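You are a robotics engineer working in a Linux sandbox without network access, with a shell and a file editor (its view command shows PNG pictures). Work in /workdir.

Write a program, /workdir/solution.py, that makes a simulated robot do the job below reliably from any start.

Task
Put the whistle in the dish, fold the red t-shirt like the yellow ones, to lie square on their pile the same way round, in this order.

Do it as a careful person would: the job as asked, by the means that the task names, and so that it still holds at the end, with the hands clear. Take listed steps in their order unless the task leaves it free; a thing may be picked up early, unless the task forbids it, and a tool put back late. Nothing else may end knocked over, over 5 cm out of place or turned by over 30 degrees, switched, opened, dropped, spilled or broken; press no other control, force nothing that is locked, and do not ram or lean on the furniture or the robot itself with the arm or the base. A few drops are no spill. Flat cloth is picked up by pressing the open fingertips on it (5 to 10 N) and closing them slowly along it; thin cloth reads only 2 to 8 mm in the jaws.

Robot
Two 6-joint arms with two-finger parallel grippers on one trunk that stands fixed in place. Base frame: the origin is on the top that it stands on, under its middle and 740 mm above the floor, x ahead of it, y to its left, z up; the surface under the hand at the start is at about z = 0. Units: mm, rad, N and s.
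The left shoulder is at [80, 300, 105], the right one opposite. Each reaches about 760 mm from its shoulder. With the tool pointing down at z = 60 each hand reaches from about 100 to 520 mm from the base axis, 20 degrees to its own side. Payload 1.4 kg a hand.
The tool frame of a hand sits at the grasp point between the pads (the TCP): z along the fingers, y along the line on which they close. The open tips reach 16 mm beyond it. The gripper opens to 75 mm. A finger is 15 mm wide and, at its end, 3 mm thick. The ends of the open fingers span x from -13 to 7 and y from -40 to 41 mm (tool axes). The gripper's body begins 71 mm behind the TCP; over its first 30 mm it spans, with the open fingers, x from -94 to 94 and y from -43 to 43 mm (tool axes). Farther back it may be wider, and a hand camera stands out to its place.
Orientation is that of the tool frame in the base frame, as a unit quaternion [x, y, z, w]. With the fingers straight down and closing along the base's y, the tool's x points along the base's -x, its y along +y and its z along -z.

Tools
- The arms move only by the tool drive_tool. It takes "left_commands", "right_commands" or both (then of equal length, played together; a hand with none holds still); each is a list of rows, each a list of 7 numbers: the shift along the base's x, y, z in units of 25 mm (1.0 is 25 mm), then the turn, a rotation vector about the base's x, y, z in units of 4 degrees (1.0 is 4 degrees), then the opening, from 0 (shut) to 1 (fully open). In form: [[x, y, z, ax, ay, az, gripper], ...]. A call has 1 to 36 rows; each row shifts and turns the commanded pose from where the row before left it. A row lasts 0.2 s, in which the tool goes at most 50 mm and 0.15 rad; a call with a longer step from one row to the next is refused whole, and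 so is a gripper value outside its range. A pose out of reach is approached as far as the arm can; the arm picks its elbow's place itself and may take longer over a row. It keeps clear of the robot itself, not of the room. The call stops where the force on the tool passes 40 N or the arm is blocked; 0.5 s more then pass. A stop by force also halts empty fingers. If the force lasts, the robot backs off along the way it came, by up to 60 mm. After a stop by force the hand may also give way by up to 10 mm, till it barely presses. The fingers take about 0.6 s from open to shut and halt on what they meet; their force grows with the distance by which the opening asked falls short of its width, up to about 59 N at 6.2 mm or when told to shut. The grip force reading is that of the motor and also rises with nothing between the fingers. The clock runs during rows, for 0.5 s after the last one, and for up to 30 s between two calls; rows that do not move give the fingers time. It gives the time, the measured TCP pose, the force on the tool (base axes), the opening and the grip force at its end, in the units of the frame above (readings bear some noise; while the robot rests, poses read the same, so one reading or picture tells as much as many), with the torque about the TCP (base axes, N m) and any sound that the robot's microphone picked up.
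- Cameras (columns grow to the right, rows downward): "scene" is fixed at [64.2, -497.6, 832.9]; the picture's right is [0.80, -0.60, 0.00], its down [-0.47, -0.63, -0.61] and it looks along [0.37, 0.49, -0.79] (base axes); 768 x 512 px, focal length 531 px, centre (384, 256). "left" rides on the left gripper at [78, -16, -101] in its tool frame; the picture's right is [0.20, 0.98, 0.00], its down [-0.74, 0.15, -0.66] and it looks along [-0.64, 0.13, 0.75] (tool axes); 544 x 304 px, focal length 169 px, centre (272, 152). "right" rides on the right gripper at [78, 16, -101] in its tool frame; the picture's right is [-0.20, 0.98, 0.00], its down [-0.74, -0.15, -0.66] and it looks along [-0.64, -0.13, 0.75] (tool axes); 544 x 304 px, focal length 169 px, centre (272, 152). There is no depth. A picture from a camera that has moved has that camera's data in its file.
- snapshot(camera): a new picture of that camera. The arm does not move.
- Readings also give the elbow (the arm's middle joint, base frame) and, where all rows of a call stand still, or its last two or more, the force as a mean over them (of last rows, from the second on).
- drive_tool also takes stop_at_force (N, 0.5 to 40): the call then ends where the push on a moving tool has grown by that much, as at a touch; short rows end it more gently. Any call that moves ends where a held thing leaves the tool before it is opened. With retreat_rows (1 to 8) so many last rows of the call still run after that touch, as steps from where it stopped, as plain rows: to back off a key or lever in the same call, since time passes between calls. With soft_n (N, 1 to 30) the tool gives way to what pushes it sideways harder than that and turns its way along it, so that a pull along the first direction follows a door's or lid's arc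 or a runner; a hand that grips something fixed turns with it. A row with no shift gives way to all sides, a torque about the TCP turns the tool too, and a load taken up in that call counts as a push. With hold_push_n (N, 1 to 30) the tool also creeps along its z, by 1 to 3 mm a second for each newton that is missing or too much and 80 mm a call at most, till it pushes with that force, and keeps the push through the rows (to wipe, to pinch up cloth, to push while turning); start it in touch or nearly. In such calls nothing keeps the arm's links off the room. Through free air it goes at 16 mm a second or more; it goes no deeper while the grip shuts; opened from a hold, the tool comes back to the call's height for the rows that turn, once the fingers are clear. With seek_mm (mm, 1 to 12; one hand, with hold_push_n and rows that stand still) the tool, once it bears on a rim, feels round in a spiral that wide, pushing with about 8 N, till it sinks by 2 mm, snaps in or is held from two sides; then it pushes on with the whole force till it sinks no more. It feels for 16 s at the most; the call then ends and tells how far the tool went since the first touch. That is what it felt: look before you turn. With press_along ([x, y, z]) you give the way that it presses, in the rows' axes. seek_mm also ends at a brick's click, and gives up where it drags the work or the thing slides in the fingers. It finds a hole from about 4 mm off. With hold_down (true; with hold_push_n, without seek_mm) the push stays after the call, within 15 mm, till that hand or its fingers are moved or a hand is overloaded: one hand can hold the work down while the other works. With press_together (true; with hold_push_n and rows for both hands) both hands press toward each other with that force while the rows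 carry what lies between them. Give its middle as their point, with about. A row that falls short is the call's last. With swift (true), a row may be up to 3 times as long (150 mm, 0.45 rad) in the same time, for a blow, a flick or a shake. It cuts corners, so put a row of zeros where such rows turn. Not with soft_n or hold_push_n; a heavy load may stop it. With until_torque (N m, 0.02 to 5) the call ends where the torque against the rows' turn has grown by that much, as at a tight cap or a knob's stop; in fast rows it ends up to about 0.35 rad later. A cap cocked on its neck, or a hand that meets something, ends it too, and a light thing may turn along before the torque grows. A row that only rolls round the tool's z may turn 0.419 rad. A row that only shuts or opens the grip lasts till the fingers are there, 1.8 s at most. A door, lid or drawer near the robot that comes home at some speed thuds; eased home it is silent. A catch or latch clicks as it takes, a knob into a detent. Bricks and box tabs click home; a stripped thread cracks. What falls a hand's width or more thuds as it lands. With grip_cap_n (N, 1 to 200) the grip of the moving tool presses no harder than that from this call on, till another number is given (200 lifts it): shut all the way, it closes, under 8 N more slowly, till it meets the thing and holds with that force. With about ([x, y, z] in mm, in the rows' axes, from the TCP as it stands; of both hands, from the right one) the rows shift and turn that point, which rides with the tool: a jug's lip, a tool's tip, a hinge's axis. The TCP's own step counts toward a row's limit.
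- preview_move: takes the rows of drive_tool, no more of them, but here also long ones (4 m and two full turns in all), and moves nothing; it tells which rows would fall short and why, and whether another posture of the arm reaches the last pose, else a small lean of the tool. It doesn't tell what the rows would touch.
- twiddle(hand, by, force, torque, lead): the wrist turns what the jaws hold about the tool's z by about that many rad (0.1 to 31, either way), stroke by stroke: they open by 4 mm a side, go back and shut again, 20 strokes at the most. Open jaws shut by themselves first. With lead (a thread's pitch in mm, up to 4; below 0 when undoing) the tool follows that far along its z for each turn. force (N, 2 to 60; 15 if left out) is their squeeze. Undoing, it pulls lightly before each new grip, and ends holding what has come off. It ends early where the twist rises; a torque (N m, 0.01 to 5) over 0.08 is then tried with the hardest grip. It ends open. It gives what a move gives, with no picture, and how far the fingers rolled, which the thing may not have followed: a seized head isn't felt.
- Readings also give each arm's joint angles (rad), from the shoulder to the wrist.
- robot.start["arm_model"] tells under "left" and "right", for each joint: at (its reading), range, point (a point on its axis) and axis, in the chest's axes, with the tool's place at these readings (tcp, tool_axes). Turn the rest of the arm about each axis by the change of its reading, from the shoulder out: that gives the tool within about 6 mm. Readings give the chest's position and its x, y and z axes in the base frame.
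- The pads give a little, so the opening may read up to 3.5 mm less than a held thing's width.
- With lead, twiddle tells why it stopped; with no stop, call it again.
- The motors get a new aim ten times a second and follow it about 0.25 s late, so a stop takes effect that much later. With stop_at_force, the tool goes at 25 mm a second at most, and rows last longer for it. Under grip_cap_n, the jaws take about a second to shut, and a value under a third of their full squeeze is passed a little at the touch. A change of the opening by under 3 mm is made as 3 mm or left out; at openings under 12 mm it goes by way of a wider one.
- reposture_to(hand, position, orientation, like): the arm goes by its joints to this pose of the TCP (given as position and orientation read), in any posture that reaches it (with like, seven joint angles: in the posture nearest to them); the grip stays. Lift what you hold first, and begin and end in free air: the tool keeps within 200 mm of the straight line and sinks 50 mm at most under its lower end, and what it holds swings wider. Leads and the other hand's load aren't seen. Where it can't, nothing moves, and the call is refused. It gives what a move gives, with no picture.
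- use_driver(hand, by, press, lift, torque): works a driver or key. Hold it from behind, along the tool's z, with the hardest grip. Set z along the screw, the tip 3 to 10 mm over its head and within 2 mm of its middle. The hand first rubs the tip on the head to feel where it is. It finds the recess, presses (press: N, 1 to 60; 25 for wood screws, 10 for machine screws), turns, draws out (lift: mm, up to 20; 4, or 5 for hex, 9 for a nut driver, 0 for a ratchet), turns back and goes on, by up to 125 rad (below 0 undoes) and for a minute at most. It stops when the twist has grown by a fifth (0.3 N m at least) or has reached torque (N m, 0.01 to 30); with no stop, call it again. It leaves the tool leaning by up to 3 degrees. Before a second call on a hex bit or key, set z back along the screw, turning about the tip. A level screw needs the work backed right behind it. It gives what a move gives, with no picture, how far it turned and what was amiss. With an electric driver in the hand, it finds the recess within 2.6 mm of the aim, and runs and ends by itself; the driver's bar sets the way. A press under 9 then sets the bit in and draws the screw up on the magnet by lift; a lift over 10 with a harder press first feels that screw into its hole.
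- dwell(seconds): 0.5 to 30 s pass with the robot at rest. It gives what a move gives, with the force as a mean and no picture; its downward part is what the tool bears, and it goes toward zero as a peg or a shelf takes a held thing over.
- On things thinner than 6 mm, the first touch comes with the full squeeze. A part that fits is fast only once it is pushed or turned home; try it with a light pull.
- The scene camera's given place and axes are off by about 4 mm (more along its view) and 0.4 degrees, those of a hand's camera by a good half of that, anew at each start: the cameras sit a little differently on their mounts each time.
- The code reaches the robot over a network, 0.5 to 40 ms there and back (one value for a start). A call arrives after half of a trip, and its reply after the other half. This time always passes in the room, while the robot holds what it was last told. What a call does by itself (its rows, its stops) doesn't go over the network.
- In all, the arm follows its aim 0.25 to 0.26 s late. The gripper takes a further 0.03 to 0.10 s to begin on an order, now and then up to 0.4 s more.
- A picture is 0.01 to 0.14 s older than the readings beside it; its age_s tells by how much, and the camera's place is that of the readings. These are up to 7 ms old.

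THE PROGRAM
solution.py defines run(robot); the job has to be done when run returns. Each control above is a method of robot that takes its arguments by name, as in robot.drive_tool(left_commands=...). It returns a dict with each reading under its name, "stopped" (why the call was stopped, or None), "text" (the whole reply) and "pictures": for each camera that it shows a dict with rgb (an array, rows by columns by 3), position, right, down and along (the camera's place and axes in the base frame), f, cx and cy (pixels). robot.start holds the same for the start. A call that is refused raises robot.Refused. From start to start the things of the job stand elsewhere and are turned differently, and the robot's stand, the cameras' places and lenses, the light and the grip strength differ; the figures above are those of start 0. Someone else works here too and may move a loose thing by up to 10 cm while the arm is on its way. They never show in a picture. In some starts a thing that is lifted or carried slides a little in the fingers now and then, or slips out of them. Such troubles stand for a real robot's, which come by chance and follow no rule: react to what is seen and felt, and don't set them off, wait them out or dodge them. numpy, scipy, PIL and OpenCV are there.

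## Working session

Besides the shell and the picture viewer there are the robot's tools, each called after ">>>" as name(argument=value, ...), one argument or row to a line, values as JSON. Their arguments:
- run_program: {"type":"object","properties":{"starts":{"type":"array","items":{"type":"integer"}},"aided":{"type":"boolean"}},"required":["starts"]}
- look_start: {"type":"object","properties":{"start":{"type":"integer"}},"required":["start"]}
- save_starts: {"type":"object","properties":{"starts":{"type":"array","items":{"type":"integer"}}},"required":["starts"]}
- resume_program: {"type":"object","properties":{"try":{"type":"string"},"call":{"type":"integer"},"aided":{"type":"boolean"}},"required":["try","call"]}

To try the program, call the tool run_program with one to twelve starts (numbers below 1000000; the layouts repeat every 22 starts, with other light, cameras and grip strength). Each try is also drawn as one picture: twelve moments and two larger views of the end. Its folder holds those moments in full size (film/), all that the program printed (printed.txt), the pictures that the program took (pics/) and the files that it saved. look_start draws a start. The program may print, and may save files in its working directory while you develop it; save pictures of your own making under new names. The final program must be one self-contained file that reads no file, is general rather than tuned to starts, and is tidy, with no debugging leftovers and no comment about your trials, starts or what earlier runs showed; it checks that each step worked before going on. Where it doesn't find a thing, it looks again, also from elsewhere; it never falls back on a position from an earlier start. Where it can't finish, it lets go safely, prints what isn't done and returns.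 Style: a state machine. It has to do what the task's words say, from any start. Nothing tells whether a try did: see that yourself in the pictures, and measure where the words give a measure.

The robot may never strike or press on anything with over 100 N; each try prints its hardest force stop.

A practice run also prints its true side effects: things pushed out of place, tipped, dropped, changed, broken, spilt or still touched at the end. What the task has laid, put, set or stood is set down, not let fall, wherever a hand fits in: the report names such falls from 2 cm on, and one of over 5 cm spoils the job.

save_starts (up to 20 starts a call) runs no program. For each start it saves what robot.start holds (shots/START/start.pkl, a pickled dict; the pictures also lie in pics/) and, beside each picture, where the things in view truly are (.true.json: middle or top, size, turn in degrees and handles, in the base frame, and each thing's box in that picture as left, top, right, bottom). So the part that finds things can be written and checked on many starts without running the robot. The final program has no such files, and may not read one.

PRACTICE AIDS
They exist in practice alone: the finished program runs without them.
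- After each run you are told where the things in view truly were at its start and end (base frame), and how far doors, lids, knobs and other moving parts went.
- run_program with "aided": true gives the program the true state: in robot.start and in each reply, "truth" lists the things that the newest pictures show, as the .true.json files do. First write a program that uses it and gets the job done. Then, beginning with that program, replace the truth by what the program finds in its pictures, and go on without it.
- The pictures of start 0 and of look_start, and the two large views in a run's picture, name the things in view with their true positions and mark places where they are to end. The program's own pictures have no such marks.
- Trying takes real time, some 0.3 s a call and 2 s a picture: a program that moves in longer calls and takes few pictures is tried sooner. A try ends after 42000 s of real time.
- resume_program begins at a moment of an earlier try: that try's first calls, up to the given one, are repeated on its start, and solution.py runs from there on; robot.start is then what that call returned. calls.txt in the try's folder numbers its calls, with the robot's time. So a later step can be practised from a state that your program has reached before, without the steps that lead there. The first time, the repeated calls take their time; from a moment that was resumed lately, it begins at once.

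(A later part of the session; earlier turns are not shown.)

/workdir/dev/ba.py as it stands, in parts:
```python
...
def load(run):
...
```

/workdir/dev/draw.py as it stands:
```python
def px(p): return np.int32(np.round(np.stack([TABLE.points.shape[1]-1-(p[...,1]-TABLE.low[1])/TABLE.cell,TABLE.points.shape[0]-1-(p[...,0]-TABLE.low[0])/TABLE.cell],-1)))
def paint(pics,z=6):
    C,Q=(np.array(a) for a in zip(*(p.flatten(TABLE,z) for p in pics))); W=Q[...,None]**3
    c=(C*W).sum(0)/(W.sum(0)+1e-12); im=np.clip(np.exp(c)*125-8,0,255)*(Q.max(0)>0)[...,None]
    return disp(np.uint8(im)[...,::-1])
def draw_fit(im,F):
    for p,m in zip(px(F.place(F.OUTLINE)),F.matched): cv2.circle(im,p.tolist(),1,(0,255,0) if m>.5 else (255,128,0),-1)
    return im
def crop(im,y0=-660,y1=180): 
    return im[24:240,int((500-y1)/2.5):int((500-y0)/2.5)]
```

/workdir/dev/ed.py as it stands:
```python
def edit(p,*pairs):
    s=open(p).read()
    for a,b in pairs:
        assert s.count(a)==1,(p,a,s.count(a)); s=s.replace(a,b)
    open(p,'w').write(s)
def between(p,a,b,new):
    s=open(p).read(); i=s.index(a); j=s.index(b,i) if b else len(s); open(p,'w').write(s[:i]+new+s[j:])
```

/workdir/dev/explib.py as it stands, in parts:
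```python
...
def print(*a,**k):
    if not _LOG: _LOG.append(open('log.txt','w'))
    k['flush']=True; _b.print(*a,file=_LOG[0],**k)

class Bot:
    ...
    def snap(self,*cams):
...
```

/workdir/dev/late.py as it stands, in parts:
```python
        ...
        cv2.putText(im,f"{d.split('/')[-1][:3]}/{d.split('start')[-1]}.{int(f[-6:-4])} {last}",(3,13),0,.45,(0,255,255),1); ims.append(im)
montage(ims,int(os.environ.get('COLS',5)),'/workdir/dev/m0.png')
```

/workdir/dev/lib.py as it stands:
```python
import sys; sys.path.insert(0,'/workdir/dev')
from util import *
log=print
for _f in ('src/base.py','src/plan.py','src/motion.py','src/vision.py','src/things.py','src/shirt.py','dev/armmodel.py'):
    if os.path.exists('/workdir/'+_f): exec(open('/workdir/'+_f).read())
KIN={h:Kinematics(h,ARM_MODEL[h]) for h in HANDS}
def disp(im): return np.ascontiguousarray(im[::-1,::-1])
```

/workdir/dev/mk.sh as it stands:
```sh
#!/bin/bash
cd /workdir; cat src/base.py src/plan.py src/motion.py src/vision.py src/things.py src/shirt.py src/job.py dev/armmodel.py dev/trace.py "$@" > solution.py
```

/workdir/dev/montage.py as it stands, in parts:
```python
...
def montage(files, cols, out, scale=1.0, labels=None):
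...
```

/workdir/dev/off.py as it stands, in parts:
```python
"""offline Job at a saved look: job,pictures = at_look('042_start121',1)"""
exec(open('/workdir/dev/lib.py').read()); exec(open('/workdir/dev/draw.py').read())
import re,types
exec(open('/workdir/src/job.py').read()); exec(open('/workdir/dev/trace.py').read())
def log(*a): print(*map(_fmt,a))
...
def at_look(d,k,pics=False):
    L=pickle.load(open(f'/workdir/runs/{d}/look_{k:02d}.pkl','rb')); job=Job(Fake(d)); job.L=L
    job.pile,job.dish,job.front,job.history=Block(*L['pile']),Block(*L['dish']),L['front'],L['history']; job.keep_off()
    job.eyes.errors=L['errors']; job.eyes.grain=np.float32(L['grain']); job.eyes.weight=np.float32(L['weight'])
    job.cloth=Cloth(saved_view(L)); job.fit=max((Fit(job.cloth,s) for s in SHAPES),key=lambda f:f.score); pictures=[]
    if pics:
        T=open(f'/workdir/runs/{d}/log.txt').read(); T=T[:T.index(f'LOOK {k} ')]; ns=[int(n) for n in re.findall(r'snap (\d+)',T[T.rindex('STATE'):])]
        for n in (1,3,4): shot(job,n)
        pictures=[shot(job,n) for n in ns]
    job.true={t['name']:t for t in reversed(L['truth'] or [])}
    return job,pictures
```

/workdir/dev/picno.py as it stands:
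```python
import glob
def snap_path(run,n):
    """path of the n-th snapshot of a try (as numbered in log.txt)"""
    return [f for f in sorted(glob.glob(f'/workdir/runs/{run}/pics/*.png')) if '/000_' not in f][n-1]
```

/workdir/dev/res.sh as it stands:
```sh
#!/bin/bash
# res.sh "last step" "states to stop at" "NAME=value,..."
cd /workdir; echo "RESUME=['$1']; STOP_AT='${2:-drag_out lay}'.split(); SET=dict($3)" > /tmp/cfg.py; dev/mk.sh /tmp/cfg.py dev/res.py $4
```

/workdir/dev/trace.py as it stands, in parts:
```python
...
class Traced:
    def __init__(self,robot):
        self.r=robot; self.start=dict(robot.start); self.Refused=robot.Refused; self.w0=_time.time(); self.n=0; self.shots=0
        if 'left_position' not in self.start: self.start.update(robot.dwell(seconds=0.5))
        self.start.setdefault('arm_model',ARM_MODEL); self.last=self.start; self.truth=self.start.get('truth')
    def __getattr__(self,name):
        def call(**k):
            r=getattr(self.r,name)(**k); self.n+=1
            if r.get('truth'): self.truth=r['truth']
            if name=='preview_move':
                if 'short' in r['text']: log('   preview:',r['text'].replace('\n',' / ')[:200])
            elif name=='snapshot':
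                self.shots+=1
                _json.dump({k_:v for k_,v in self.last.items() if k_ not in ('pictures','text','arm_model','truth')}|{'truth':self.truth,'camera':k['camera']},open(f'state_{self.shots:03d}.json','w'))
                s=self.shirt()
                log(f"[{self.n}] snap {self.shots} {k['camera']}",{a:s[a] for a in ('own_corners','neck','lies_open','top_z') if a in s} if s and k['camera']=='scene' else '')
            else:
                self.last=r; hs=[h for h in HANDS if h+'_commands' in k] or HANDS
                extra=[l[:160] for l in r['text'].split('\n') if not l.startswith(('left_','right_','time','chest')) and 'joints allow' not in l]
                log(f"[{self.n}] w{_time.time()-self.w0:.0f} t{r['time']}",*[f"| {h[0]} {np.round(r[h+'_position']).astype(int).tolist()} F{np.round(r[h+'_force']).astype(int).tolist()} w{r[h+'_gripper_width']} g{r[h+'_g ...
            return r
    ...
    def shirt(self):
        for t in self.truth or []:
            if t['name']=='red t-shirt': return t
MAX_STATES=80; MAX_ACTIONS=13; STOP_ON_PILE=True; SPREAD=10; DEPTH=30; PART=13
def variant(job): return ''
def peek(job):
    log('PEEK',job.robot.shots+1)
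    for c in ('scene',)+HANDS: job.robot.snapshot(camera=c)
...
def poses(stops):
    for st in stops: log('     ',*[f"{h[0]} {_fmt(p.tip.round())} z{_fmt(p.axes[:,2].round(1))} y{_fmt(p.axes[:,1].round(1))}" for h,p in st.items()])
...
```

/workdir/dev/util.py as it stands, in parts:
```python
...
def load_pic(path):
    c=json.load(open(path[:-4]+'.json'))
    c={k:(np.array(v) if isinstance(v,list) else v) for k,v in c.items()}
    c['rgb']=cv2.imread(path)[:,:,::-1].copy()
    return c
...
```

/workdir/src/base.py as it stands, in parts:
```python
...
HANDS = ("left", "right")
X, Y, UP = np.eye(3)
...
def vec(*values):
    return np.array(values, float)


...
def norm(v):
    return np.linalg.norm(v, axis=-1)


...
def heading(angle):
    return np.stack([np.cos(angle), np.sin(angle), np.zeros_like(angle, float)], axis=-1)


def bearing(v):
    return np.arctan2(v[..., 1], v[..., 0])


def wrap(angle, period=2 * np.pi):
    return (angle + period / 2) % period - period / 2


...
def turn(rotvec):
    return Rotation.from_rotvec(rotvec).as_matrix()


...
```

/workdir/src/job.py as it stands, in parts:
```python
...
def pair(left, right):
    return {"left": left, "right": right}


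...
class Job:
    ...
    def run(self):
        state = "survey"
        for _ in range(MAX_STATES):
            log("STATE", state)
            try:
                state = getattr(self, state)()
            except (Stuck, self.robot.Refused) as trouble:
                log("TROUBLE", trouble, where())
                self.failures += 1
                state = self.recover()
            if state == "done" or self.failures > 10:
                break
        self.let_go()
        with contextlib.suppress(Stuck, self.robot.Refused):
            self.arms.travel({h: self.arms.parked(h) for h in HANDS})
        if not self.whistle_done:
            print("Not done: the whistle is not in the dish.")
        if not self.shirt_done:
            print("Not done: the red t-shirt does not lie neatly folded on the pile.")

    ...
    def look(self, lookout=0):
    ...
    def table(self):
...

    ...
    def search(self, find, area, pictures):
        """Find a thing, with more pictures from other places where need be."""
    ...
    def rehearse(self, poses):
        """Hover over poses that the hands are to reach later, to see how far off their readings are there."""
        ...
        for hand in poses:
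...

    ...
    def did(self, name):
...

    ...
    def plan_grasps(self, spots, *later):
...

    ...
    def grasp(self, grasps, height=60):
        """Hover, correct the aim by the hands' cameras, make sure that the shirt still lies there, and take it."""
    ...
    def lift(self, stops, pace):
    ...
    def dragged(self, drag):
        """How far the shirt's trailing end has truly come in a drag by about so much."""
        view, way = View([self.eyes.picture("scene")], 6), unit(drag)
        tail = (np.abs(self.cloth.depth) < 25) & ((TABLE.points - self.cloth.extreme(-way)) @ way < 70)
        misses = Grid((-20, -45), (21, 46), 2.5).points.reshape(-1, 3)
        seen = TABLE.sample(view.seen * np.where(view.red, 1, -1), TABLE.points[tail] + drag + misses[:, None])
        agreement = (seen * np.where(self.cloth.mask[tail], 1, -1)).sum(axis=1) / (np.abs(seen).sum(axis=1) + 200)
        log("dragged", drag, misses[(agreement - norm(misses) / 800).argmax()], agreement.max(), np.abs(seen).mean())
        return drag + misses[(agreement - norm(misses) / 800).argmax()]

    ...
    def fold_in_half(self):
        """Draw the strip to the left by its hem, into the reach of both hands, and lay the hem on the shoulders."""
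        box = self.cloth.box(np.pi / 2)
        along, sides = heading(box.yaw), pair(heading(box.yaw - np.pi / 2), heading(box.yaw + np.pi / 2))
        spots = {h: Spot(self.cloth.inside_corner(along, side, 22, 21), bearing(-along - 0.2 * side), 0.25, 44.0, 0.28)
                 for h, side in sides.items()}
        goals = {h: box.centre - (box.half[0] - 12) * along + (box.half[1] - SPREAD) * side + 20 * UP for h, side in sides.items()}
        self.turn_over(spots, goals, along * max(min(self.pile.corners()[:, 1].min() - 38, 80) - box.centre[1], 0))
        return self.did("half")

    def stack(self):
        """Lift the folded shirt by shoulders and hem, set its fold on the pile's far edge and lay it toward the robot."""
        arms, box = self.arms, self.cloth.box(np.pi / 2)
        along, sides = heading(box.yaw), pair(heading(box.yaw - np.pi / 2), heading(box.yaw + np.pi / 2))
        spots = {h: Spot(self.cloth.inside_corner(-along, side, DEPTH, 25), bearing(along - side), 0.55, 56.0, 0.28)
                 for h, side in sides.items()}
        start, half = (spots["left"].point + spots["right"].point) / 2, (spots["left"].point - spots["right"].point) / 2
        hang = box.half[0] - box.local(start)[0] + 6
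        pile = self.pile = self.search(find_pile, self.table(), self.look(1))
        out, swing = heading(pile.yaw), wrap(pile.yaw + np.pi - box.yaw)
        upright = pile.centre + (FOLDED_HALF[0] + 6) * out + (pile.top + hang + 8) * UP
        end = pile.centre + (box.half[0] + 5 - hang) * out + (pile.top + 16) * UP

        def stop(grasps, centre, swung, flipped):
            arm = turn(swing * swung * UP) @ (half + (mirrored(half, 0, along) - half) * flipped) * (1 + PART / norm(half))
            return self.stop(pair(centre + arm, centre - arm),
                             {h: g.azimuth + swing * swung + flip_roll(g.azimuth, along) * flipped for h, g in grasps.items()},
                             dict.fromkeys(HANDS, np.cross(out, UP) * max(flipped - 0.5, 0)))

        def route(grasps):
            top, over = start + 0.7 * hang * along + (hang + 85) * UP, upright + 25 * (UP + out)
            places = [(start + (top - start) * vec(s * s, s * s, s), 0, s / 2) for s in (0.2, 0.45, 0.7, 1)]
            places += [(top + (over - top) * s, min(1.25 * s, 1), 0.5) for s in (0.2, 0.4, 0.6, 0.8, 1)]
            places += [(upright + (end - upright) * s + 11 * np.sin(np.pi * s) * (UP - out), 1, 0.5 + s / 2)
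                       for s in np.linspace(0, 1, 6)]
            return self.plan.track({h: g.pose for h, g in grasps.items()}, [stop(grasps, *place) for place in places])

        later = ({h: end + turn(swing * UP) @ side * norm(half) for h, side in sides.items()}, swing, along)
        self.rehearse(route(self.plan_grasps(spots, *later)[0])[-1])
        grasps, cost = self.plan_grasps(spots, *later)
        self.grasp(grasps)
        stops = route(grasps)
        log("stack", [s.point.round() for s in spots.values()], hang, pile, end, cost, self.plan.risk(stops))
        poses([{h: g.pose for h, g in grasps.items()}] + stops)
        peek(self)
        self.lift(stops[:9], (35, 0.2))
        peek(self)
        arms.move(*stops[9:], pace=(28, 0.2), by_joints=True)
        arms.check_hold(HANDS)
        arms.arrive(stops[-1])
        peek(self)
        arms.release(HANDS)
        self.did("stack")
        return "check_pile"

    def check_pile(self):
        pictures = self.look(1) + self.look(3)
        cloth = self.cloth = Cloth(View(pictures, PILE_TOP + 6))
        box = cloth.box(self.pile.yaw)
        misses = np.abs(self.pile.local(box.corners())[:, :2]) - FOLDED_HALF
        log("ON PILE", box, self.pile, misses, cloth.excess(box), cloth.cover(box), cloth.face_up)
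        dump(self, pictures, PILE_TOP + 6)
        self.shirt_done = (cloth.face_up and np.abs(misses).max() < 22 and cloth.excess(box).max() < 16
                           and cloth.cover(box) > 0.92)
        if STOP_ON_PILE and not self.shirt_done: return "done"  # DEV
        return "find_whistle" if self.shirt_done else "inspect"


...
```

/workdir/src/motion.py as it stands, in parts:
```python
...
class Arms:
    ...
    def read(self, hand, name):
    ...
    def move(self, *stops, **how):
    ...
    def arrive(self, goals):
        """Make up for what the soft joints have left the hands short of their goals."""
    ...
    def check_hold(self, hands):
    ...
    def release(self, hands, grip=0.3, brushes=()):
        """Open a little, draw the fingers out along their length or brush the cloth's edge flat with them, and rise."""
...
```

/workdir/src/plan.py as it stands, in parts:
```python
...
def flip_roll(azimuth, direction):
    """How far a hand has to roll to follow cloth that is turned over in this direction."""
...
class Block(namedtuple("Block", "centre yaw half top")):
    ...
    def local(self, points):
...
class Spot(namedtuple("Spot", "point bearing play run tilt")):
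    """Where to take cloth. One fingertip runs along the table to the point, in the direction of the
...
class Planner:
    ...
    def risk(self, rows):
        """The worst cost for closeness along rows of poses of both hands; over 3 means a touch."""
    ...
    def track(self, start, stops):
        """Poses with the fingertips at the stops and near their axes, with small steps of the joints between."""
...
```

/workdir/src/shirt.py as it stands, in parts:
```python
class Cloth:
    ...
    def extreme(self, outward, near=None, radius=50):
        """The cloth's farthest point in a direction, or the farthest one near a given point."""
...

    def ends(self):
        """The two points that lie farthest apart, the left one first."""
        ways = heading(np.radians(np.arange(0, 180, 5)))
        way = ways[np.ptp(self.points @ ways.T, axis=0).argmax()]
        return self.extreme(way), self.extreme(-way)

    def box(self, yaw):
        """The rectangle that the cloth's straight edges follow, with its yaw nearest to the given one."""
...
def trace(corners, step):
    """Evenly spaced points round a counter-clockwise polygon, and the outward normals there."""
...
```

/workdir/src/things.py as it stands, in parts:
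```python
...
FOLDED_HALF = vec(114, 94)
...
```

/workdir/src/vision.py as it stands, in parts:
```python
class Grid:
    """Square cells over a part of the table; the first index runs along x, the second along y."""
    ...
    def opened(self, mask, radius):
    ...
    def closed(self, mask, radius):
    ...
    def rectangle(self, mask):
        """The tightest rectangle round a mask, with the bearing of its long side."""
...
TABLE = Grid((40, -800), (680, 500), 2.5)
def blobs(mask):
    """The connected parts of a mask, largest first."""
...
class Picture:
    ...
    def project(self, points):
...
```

```bash
cd /workdir && export PYTHONDONTWRITEBYTECODE=1 && cat > dev/story.py <<'E'
"""story.py RUNDIR [first-look]: looks and peeks of one try in order"""
exec(open('/workdir/dev/lib.py').read()); exec(open('/workdir/dev/draw.py').read())
import re
from picno import snap_path
d=sys.argv[1]; S=int(os.environ.get('SIZE',330)); MM=float(os.environ.get('MM',160)); ims=[]; on=len(sys.argv)<3
def crop_at(n,c3):
    c=load_pic(snap_path(d,n)); uv,z=project(c,c3); r=int(min(MM*c['f']/max(z,60),150)); h,w=c['rgb'].shape[:2]; u,v=np.clip(uv.astype(int),r,(w-r,h-r))
    im=cv2.resize(c['rgb'][v-r:v+r,u-r:u+r,::-1],(S,S),interpolation=cv2.INTER_CUBIC); cv2.putText(im,f"#{n}",(3,14),0,.5,(0,255,255),1); return im
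for line in open(f'/workdir/runs/{d}/log.txt'):
    if line.startswith('LOOK'):
        k=int(line.split()[1]); on=on or re.search(sys.argv[2],line)
        if not on: continue
        L=pickle.load(open(f'/workdir/runs/{d}/look_{k:02d}.pkl','rb'))
        c=np.float32(L['colours']); rg=c[...,0]-c[...,1]; gb=c[...,1]-c[...,2]; red=(rg-gb>.35)&(rg>.45)&(L['quality']>0)
        P=TABLE.points[blobs(TABLE.closed(TABLE.opened(red,3),15))[0]]; u,v=px((P.min(0)+P.max(0))/2); R=max(64,int(np.ptp(P,axis=0).max()/5)+6); sc=S/2/R
        im=cv2.resize(np.pad(disp(L['im'][...,::-1]),((200,200),(200,200),(0,0)))[v+200-R:v+200+R,u+200-R:u+200+R],(S,S),interpolation=cv2.INTER_CUBIC)
        for t in L['truth'] or []:
            if t['name']=='red t-shirt':
                for j,p in enumerate(t['own_corners']+[t['neck']]): cv2.putText(im,'HHSSN'[j],np.int32((px(np.array(p))-(u-R,v-R))*sc+(-3,3)).tolist(),0,.35,(255,255,255),1)
        cv2.putText(im,f"{k} {L['history'][-1:]}",(3,13),0,.45,(0,255,255),1); ims.append(im)
    elif line.startswith('PEEK') and on:
        n=int(line.split()[1]); st=json.load(open(f'/workdir/runs/{d}/state_{n:03d}.json')); l,r=vec(*st['left_position']),vec(*st['right_position']); m=(l+r)/2
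        dz=UP*(90 if m[2]>200 else 10); ims+=[crop_at(n,m-dz),crop_at(n+1,l-dz),crop_at(n+2,r-dz)]
montage(ims,int(os.environ.get('COLS',6)),'/workdir/dev/m0.png')
E
python3 dev/story.py 044_start153
```

```text
(no output)
```

View /workdir/dev/m0.png

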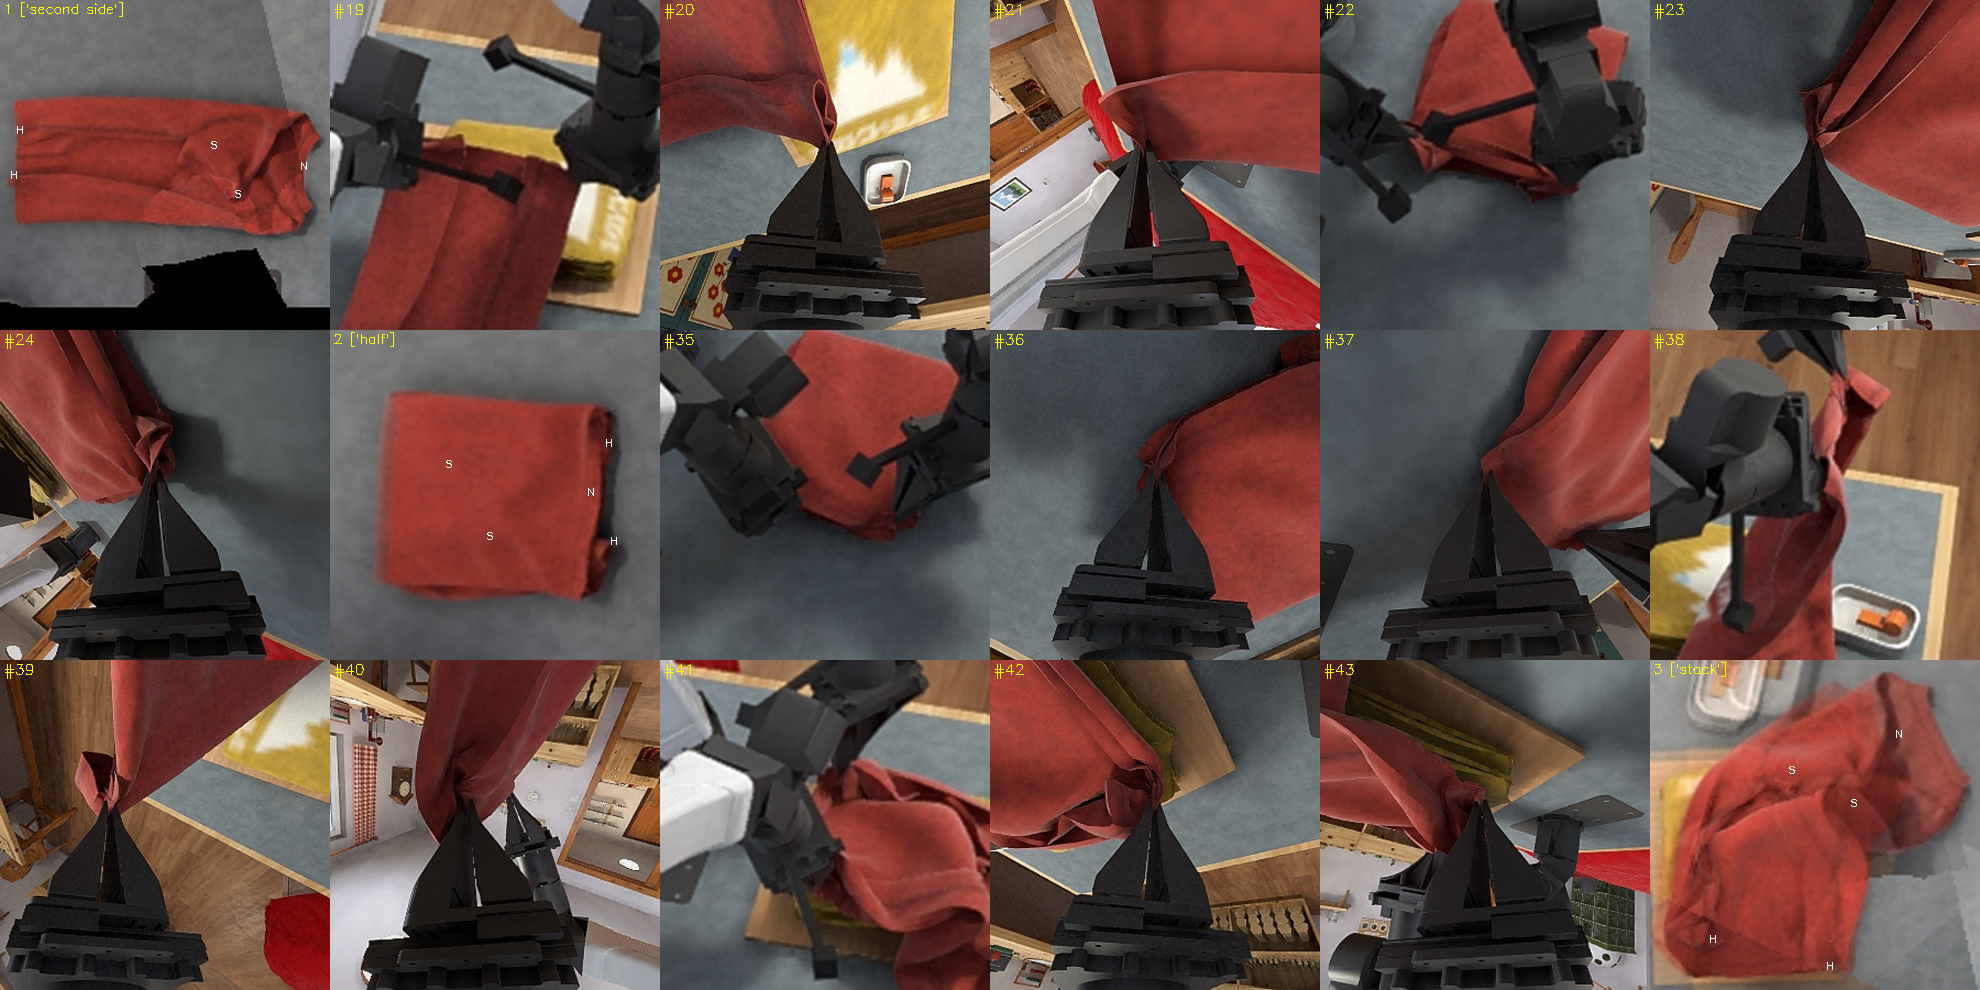

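```bash
cd /workdir && export PYTHONDONTWRITEBYTECODE=1 && PYTHONPATH=dev python3 - <<'E'
from ed import *
edit('src/job.py',("(box.half[0] - 12) * along","(box.half[0] - 37) * along"),("Grid((-20, -45), (21, 46), 2.5)","Grid((-35, -45), (36, 46), 2.5)"),
("DEPTH, 25), bearing(along - side), 0.55, 56.0, 0.28)","DEPTH, 28), bearing(along - 0.8 * side), 0.6, 64.0, 0.28)"))
edit('dev/trace.py',("DEPTH=30","DEPTH=37"))
E
dev/res.sh "second side" "" ""; PILE=305,284 STEP=10 python3 dev/mock.py
```

```text
(no output)
```

>>> resume_program(
  try="043_start153",
  call=150,
  aided=true,
)

```text
start 153: the program ran to its end; ended at 323 s after 78 calls; force stops 0; side effects: none; picture: runs/045_start153/film.png
truly, at the start (base frame, mm): whistle middle [483.0, 165.0, 11.0], turned 97.0 degrees; dish top [510.0, 302.0, 4.0], turned 168.0 degrees; red t-shirt middle [359.0, -272.0, 28.0], its own corners (two of the hem, then the upper outer ends) [[376.0, -214.0, 36.0], [385.0, -271.0, 1.0], [338.0, -322.0, 1.0], [343.0, -165.0, 15.0]], the middle of its top edge [300.0, -259.0, 2.0], 20% lying open; folded yellow t-shirt middle [292.0, 282.0, 39.0], turned 92.0 degrees; folded yellow t-shirt middle [286.0, 284.0, 18.0], turned 91.0 degrees; laundry board middle [291.0, 284.0, 4.0], turned 92.0 degrees; dish middle [510.0, 302.0, 9.0], turned 168.0 degrees
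truly, at the end (base frame, mm): whistle middle [523.0, 301.0, 15.0], turned -13.0 degrees; dish top [510.0, 302.0, 4.0], turned 168.0 degrees; red t-shirt middle [288.0, 303.0, 65.0], its own corners (two of the hem, then the upper outer ends) [[179.0, 261.0, 79.0], [226.0, 338.0, 63.0], [286.0, 277.0, 66.0], [323.0, 315.0, 66.0]], the middle of its top edge [216.0, 290.0, 87.0], 25% lying open; folded yellow t-shirt middle [292.0, 282.0, 39.0], turned 92.0 degrees
Not done: the red t-shirt does not lie neatly folded on the pile.
```

```bash
cd /workdir && export PYTHONDONTWRITEBYTECODE=1; cat > dev/see.sh <<'E'
#!/bin/bash
# see.sh [from-state] [first-look regex]: log and story of the newest try
cd /workdir; d=${D:-$(ls runs | tail -1)}; echo $d
sed -n "/STATE ${1:-stack}/,\$p" runs/$d/log.txt | grep -v '^      l\|snap.*left\|snap.*right\|rehearse\|PEEK\|w2[23]\.. g0 | r' | awk '!/snap/ || substr($0,index($0,"{"))!=p {print} /snap/{p=substr($0,index($0,"{"))}' | cut -c1-175; python3 dev/story.py $d $2
E
chmod +x dev/see.sh; grep squared runs/045*/log.txt; dev/see.sh stack half
```

```text
squared <247,-228 87d 423x179> [13.11,9.20] 0.98
squared <235,-8 87d 222x196> [10.67,5.15] 0.97
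045_start153
STATE stack
[44] snap 28 scene {own_corners:[[195,-109,19],[291,-105,9],[196,-15,15],[264,21,6]] neck:[239,-115,2] lies_open:0.29 top_z:39}
[50] w268 t290.8 | l [334, -102, 78] F[-4, 2, -1] w66.4 g0 | r [143, -112, 91] F[-1, -1, 0] w66.4 g0 
  aim left [-3,2,0] wrong 0 3762
  aim right [0,-1,0] wrong 0 3710
[53] w277 t292.8 | l [327, -103, 37] F[0, 0, 0] w66.4 g0 | r [149, -109, 27] F[0, 1, 1] w66.4 g0 
[54] w344 t297.2 | l [307, -97, 26] F[3, 0, 6] w4.4 g49 | r [167, -84, 21] F[-2, -2, 5] w4.0 g49 
stack [[299,-86,0],[165,-76,-0]] 189 <296,277 0d 220x187> [223,277,66] 0.78 0.16
[55] snap 35 scene {own_corners:[[200,-106,8],[293,-114,5],[204,-18,16],[273,14,6]] neck:[238,-119,2] lies_open:0.27 top_z:40}
[58] w369 t298.6 | l [304, -72, 55] F[0, -1, -1] w4.0 g48 | r [158, -83, 74] F[0, 0, -1] w4.0 g47 
[59] w437 t303.9 | l [429, 347, 297] F[0, -2, 0] w4.0 g48 | r [430, 181, 280] F[0, 1, -1] w3.6 g46 
[60] snap 38 scene {own_corners:[[425,230,306],[449,326,271],[433,267,185],[452,307,161]] neck:[469,268,287] lies_open:0.11 top_z:312}
[63] w485 t306.9 | l [227, 348, 94] F[0, -1, 1] w4.0 g47 | r [220, 198, 97] F[1, 2, 0] w3.6 g46 
[64] w508 t308.0 | l [221, 354, 84] F[1, -3, 1] w4.0 g48 | r [221, 197, 79] F[0, 8, 2] w3.6 g46 
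[65] w527 t308.9 | l [221, 355, 82] F[2, -6, 1] w4.0 g48 | r [221, 193, 81] F[1, 8, 0] w3.6 g46 
[66] snap 41 scene {own_corners:[[193,243,86],[225,332,57],[286,277,66],[323,315,66]] neck:[227,284,97] lies_open:0.23 top_z:99}
STATE check_pile
[71] snap 44 scene {own_corners:[[179,261,79],[226,338,63],[286,277,66],[323,315,66]] neck:[216,290,87] lies_open:0.25 top_z:97}
ON PILE <267,306 -11d 160x202> <296,277 0d 220x187> [[-46,19.22],[-25,48],[11.84,-38],[-83,-8.77]] [32,12.02] 0.93 True
LOOK 3 call 77 [stack] hem right -0.00 area 32069 print 2119 hidden 0.00 trust [1,1,1,1,1,1]
```

View /workdir/dev/m0.png

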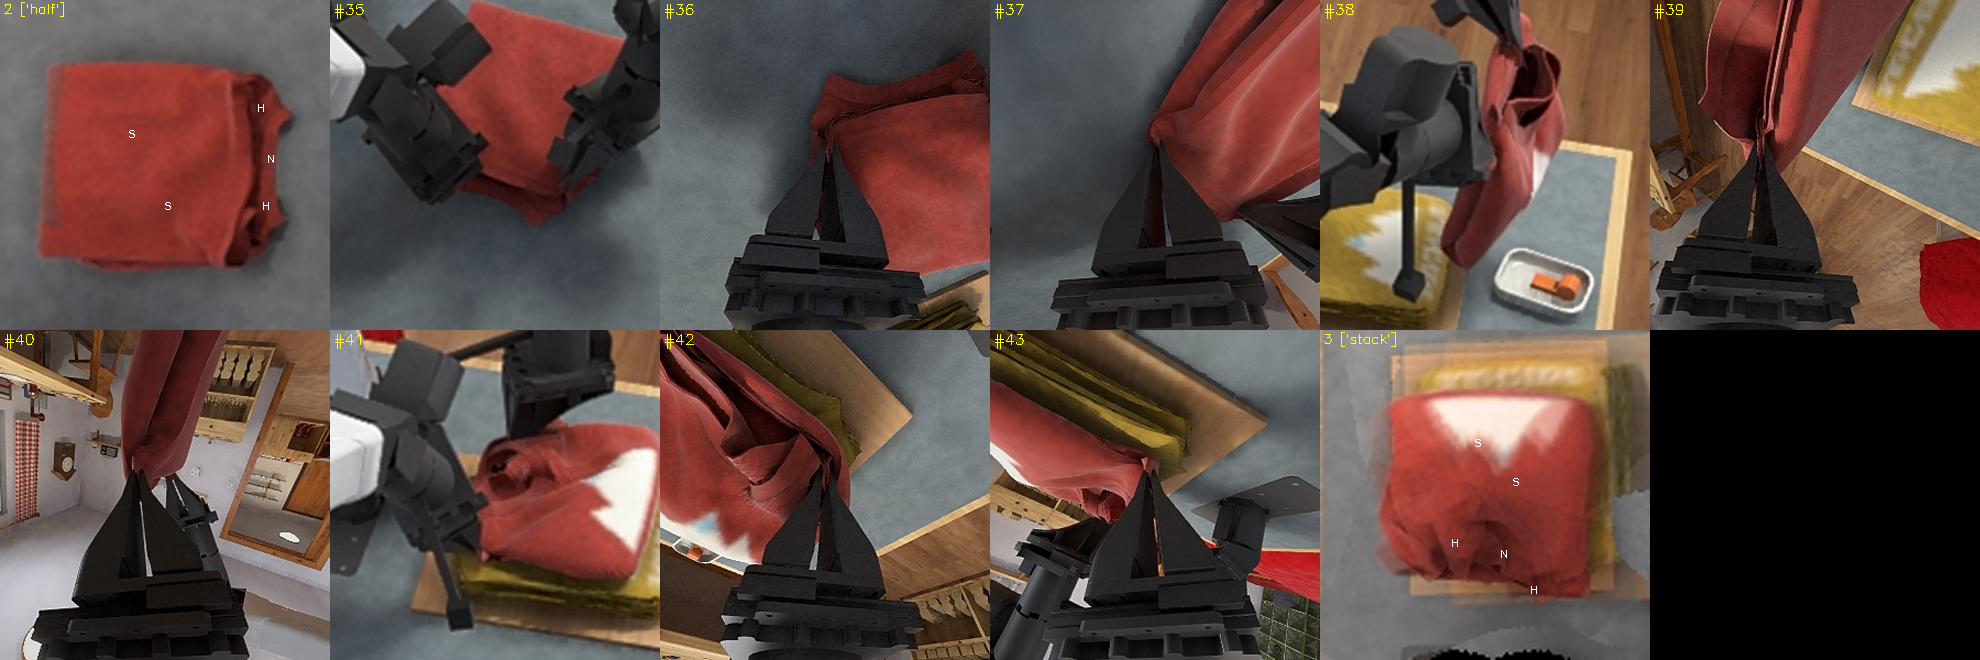

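```bash
cd /workdir && export PYTHONDONTWRITEBYTECODE=1 && cat > dev/full.py <<'E'
"""full.py RUNDIR n1 n2 ...: whole hand pictures, scene pictures cropped round the hands"""
exec(open('/workdir/dev/lib.py').read())
from picno import snap_path
ims=[]; d=sys.argv[1]
for n in map(int,sys.argv[2:]):
    c=load_pic(snap_path(d,n)); im=c['rgb'][...,::-1].copy()
    if im.shape[0]>400:
        st=json.load(open(f'/workdir/runs/{d}/state_{n:03d}.json')); m=(vec(*st['left_position'])+vec(*st['right_position']))/2; m[2]*=.65
        u,v=np.clip(project(c,m+vec(*eval(os.environ.get('OFF','0,0,0'))))[0].astype(int),(190,106),(768-190,512-106)); im=im[v-106:v+106,u-190:u+190]
    im=cv2.resize(im,(653,365),interpolation=cv2.INTER_CUBIC); cv2.putText(im,f"#{n}",(3,14),0,.5,(0,255,255),1); ims.append(im)
montage(ims,3,'/workdir/dev/m0.png')
E
OFF=30,0,0 python3 dev/full.py 045_start153 38 39 40 41 42 43 44 45 48; ls runs/045_start153/film; grep -A16 ^stack runs/045_start153/log.txt | cut -c1-140
```

```text
00_234s.png
01_238s.png
02_241s.png
03_246s.png
04_261s.png
05_267s.png
06_272s.png
07_283s.png
08_298s.png
09_309s.png
10_314s.png
11_323s.png
stack [[299,-86,0],[165,-76,-0]] 189 <296,277 0d 220x187> [223,277,66] 0.78 0.16
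      l [324,-104,9] z[-0.30,-0.20,-1] y[-0.80,0.50,0.10] r [150,-105,13] z[0.20,0.20,-1] y[0.60,0.70,0.30]
      l [311,-83,55] z[-0.10,-0.20,-1] y[-0.70,0.70,-0] r [158,-75,55] z[0.20,0.30,-0.90] y[0.50,0.80,0.40]
      l [313,-62,123] z[0,-0.20,-1] y[-0.50,0.80,-0.20] r [159,-54,123] z[0.30,0.60,-0.70] y[0.30,0.70,0.70]
      l [316,-24,192] z[0.10,-0.40,-0.90] y[-0.30,0.90,-0.40] r [160,-17,192] z[0.20,0.70,-0.70] y[0.20,0.70,0.70]
      l [320,45,274] z[0.20,-0.40,-0.90] y[-0.40,0.80,-0.50] r [163,51,274] z[0,0.80,-0.60] y[0.10,0.60,0.80]
      l [357,124,274] z[0.40,-0.20,-0.90] y[-0.30,0.90,-0.40] r [208,65,274] z[0,0.80,-0.60] y[-0.30,0.60,0.80]
      l [380,198,273] z[0.50,-0.10,-0.90] y[-0.60,0.70,-0.40] r [265,83,273] z[0.20,0.80,-0.60] y[-0.70,0.50,0.50]
      l [393,263,273] z[0.50,-0.10,-0.90] y[-0.80,0.40,-0.50] r [331,110,273] z[0.30,0.80,-0.50] y[-0.90,0.40,0.20]
      l [402,316,272] z[0.50,0,-0.90] y[-0.90,0,-0.50] r [403,149,272] z[0.30,0.90,-0.40] y[-1,0.20,-0.20]
      l [442,361,272] z[0.60,0.10,-0.80] y[-0.80,0.10,-0.60] r [444,194,272] z[0.40,0.80,-0.40] y[-0.90,0.30,-0.30]
      l [417,361,247] z[0.50,0.10,-0.90] y[-0.90,0,-0.50] r [418,194,247] z[0.40,0.80,-0.40] y[-0.90,0.20,-0.30]
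      l [372,360,217] z[0.40,0.10,-0.90] y[-0.90,0.20,-0.40] r [373,193,217] z[0.30,0.80,-0.50] y[-1,0.10,-0.30]
      l [329,360,185] z[0.30,0.10,-1] y[-0.90,0.40,-0.20] r [330,193,185] z[0.10,0.70,-0.70] y[-1,-0,-0.20]
      l [290,359,149] z[0.20,0.10,-1] y[-0.80,0.60,-0.10] r [291,193,149] z[0.10,0.70,-0.70] y[-0.90,-0.20,-0.30]
      l [255,358,109] z[0.20,0.10,-1] y[-0.60,0.80,-0.10] r [257,193,109] z[0.10,0.60,-0.80] y[-0.90,-0.30,-0.30]
      l [222,358,66] z[0,0,-1] y[-0.50,0.90,0] r [225,193,66] z[0.20,0.40,-0.90] y[-0.80,-0.40,-0.40]
```

View /workdir/dev/m0.png

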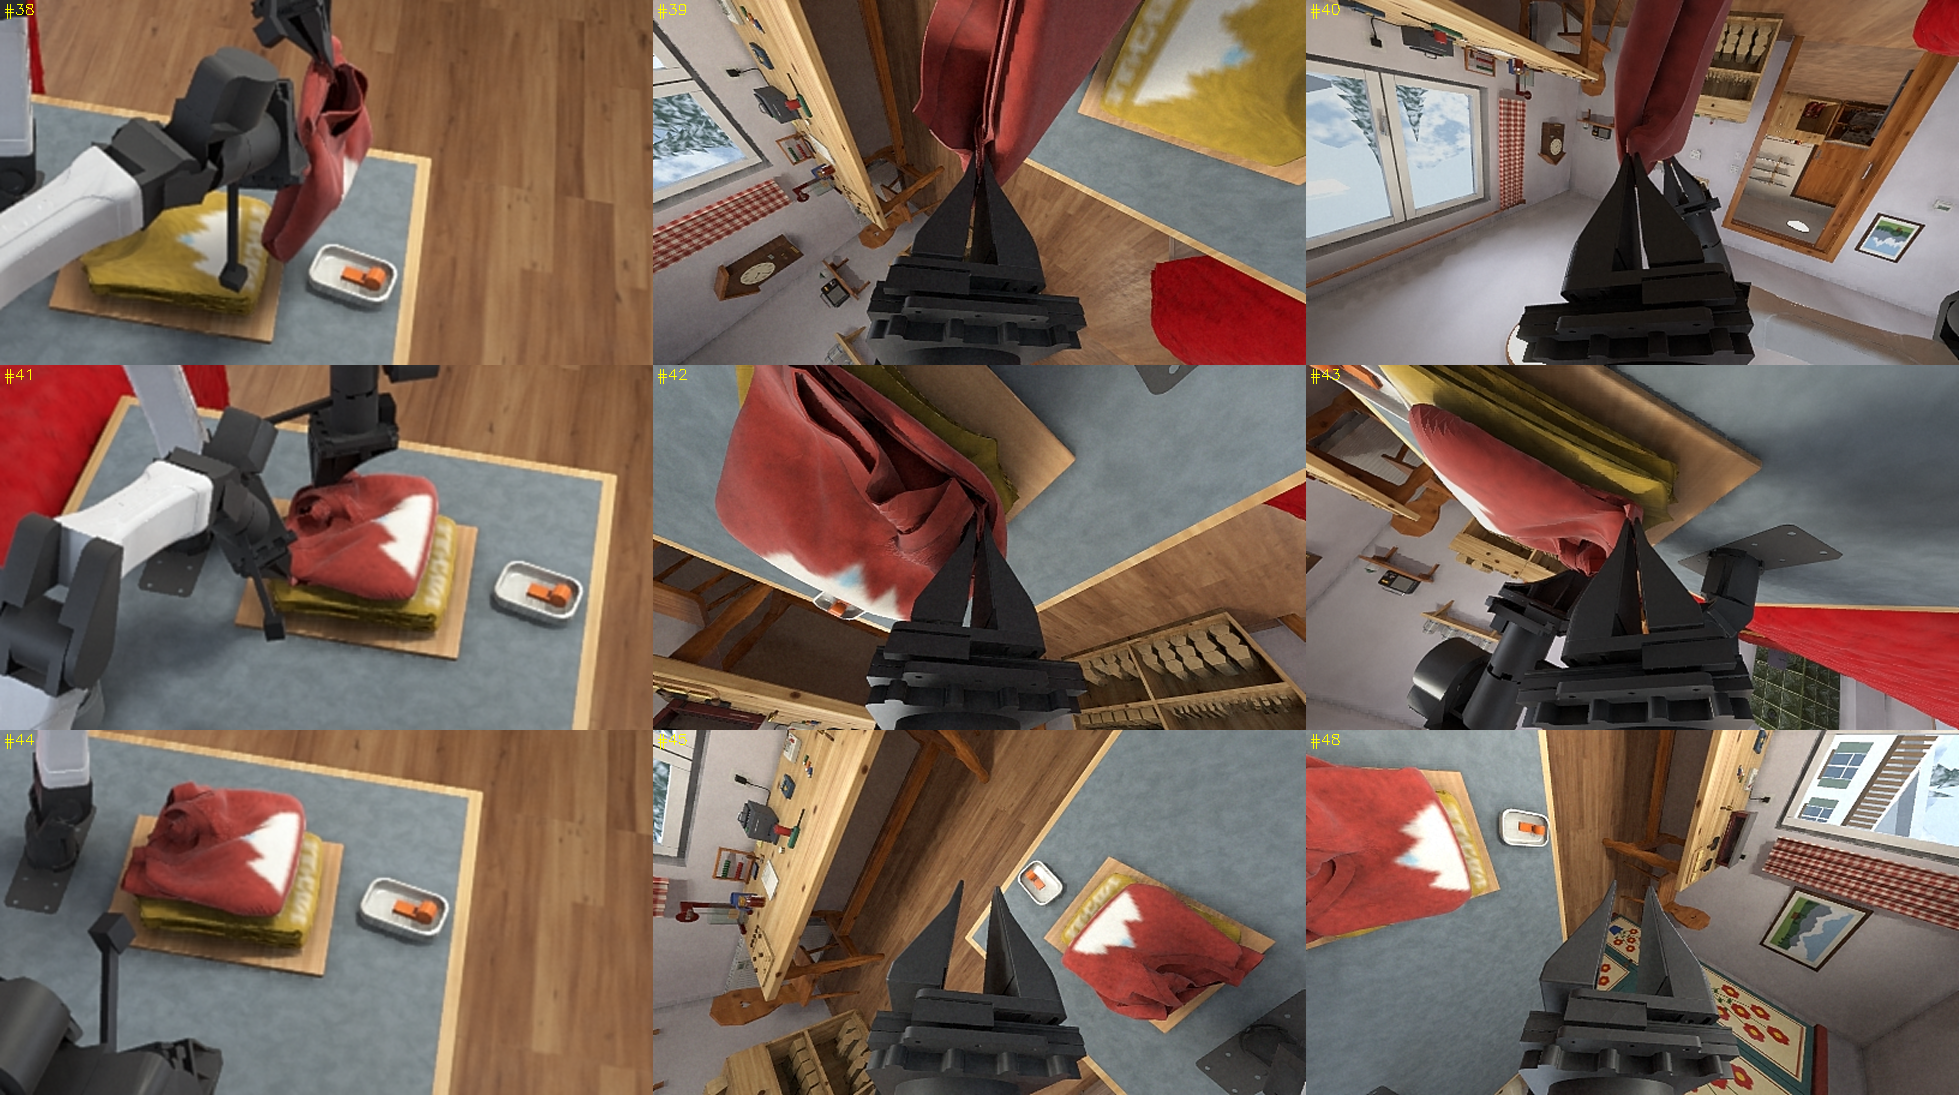

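```bash
cd /workdir && export PYTHONDONTWRITEBYTECODE=1 && PYTHONPATH=dev python3 - <<'E'
from ed import *
edit('src/job.py',("(box.half[0] - 37) * along","(box.half[0] - 31) * along"))
between('src/job.py','    def stack(','    def check_pile','''    def stack(self):
        """Lift the folded shirt by collar and hem, hang it behind the pile and draw it onto it toward the robot."""
        arms, box = self.arms, self.cloth.box(np.pi / 2)
        along, start = heading(box.yaw), self.cloth.collar(box) + DEPTH * heading(box.yaw)
        offsets = pair(64 * heading(box.yaw - np.pi / 2), 64 * heading(box.yaw + np.pi / 2))
        spots = {h: Spot(start + offset, box.yaw, 0.2, 62.0, 0.28) for h, offset in offsets.items()}
        hang = box.half[0] - box.local(start)[0] + 6
        pile = self.pile = self.search(find_pile, self.table(), self.look(1))
        out, swing = heading(pile.yaw), wrap(pile.yaw + np.pi - box.yaw)
        edge = pile.centre + FOLDED_HALF[0] * out - box.local(start)[1] * np.cross(UP, out) + pile.top * UP
        end = edge + (box.half[0] + 5 - hang - FOLDED_HALF[0]) * out + 16 * UP

        def stop(grasps, centre, swung, flipped):
            return self.stop({h: centre + turn(swing * swung * UP) @ offset * PART for h, offset in offsets.items()},
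                             {h: g.azimuth + swing * swung + flip_roll(g.azimuth, along) * flipped for h, g in grasps.items()},
                             dict.fromkeys(HANDS, 1.4 * np.cross(out, UP) * max(flipped - 0.5, 0)))

        def route(grasps):
            top, over = start + 0.7 * hang * along + (hang + 85) * UP, edge + 50 * out + (hang + 30) * UP
            places = [(start + (top - start) * vec(s * s, s * s, s), 0, s / 2) for s in (0.2, 0.45, 0.7, 1)]
            places += [(top + (over - top) * s, min(1.25 * s, 1), 0.5) for s in (0.2, 0.4, 0.6, 0.8, 1)]
            first, last = edge - 20 * out + (hang - 35) * UP, end + 25 * out + 12 * UP
            places += [(first + 70 * out + 8 * UP, 1, 0.5)]
            places += [(first + (last - first) * s, 1, 0.6 + 0.4 * s) for s in np.linspace(0, 1, 5)] + [(end, 1, 1)]
            return self.plan.track({h: g.pose for h, g in grasps.items()}, [stop(grasps, *place) for place in places])

        later = ({h: end + turn(swing * UP) @ offset for h, offset in offsets.items()}, swing, along)
        self.rehearse(route(self.plan_grasps(spots, *later)[0])[-1])
        grasps, cost = self.plan_grasps(spots, *later)
        self.grasp(grasps)
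        stops = route(grasps)
        log("stack", [s.point.round() for s in spots.values()], hang, pile, end, cost, self.plan.risk(stops))
        poses([{h: g.pose for h, g in grasps.items()}] + stops)
        peek(self)
        self.lift(stops[:10], (35, 0.2))
        arms.arrive(stops[9])
        peek(self)
        arms.move(*stops[10:], pace=(28, 0.2), by_joints=True)
        arms.check_hold(HANDS)
        arms.arrive(stops[-1])
        peek(self)
        arms.release(HANDS)
        self.did("stack")
        return "check_pile"

''')
edit('src/shirt.py',('''    def ends(self):''','''    def collar(self, box):
        """The point midway between the collar's tips, at the rear end of the folded shirt's rectangle."""
        tips = [self.extreme(-heading(box.yaw), box.centre + turn(box.yaw * UP) @ vec(-box.half[0], side, 0), 40)
                for side in (-56, 56)]
        middle = box.local(sum(tips) / 2)
        return box.centre + turn(box.yaw * UP) @ vec(middle[0], np.clip(middle[1], -10, 10), 0)

    def ends(self):'''))
edit('dev/trace.py',("DEPTH=37; PART=13","DEPTH=41; PART=1.05"))
E
dev/res.sh "second side" "" ""; PILE=305,284 STEP=10 python3 dev/mock.py; grep -A17 ^stack /tmp/mock/log.txt | cut -c1-140; python3 - <<'E'
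import pickle,glob,numpy as np
for d in sorted(glob.glob('/workdir/runs/04[23]_*')):
    L=pickle.load(open(sorted(glob.glob(d+'/look_*.pkl'))[-1],'rb'))
    if L['history'][-1]!='stack': continue
    o=[]
    for h in ('left','right'):
        p,e=np.swapaxes(L['errors'][h],0,1); k=np.linalg.norm(p-(L['pile'][0]+(0,70 if h=='left' else -70,120)),axis=1).argmin(); o+=[p[k].round(),e[k].round()]
    print(d[-12:],*o)
E
python3 dev/piles.py | head -24
```

```text
stack [[312,-94,0],[185,-86,0]] 178 <304,281 0d 225x190> [238,284,66] 3.45 0.22
      l [314,-123,4] z[-0,-0,-1] y[0.10,-1,0] r [187,-116,13] z[0.70,0.20,-0.60] y[-0.10,1,0.30]
      l [316,-89,53] z[-0.20,-0.30,-0.90] y[0.30,-0.90,0.20] r [182,-81,53] z[0.60,0.20,-0.70] y[-0.10,1,0.10]
      l [317,-69,118] z[-0.10,-0.30,-0.90] y[0.30,-0.90,0.30] r [183,-61,118] z[0.70,0.20,-0.70] y[-0.40,0.90,-0.10]
      l [319,-33,184] z[0,-0.50,-0.90] y[0.30,-0.80,0.40] r [185,-25,184] z[0.70,0.40,-0.60] y[-0.40,0.90,0]
      l [323,30,263] z[0.20,-0.50,-0.80] y[0.40,-0.70,0.50] r [189,38,263] z[0.70,0.60,-0.40] y[-0.60,0.80,0.20]
      l [362,107,262] z[0.40,-0.30,-0.90] y[0.50,-0.70,0.50] r [235,61,262] z[0.60,0.70,-0.40] y[-0.60,0.80,0.30]
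      l [390,180,261] z[0.40,-0.30,-0.90] y[0.70,-0.50,0.50] r [292,88,261] z[0.60,0.60,-0.50] y[-0.70,0.70,0]
      l [410,246,260] z[0.40,-0.20,-0.90] y[0.80,-0.30,0.50] r [357,123,260] z[0.50,0.70,-0.50] y[-0.90,0.50,-0.20]
      l [426,302,259] z[0.50,-0.10,-0.80] y[0.80,0,0.50] r [426,167,259] z[0.50,0.80,-0.40] y[-0.80,0.30,-0.50]
      l [468,352,258] z[0.60,-0,-0.80] y[0.80,0,0.60] r [468,217,258] z[0.50,0.80,-0.30] y[-0.80,0.40,-0.50]
      l [468,352,201] z[0.50,-0.10,-0.80] y[0.80,0,0.50] r [468,217,201] z[0.50,0.80,-0.40] y[-0.80,0.30,-0.50]
      l [398,351,193] z[0.40,-0,-0.90] y[0.90,-0,0.40] r [398,217,193] z[0.30,0.80,-0.50] y[-0.80,-0,-0.60]
      l [364,351,164] z[0.40,0,-0.90] y[0.90,-0.10,0.40] r [364,217,164] z[0.30,0.80,-0.60] y[-0.90,-0,-0.40]
      l [330,351,135] z[0.40,-0,-0.90] y[0.90,-0.10,0.40] r [330,217,135] z[0.20,0.80,-0.60] y[-1,0,-0.30]
      l [296,351,107] z[0.40,-0.10,-0.90] y[0.90,-0.10,0.40] r [297,217,107] z[0.30,0.70,-0.60] y[-0.90,0.10,-0.40]
      l [263,351,78] z[0.50,-0.10,-0.90] y[0.90,-0,0.50] r [263,217,78] z[0.30,0.80,-0.60] y[-1,0.20,-0.20]
      l [238,351,66] z[0.50,-0.10,-0.90] y[0.90,-0,0.50] r [238,217,66] z[0.30,0.80,-0.60] y[-1,0.20,-0.20]
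042_start112 [395. 331. 125.] [-2.  2.  3.] [371. 178. 112.] [ -3. -12. -13.]
042_start113 [346. 205. 138.] [5. 7. 2.] [351.  47. 126.] [ 4. 12.  0.]
042_start115 [379. 342. 123.] [ 5.  8. -1.] [373. 181. 127.] [ 5. 15.  2.]Traceback (most recent call last):
  File "<stdin>", line 4, in <module>
IndexError: list index out of range
```

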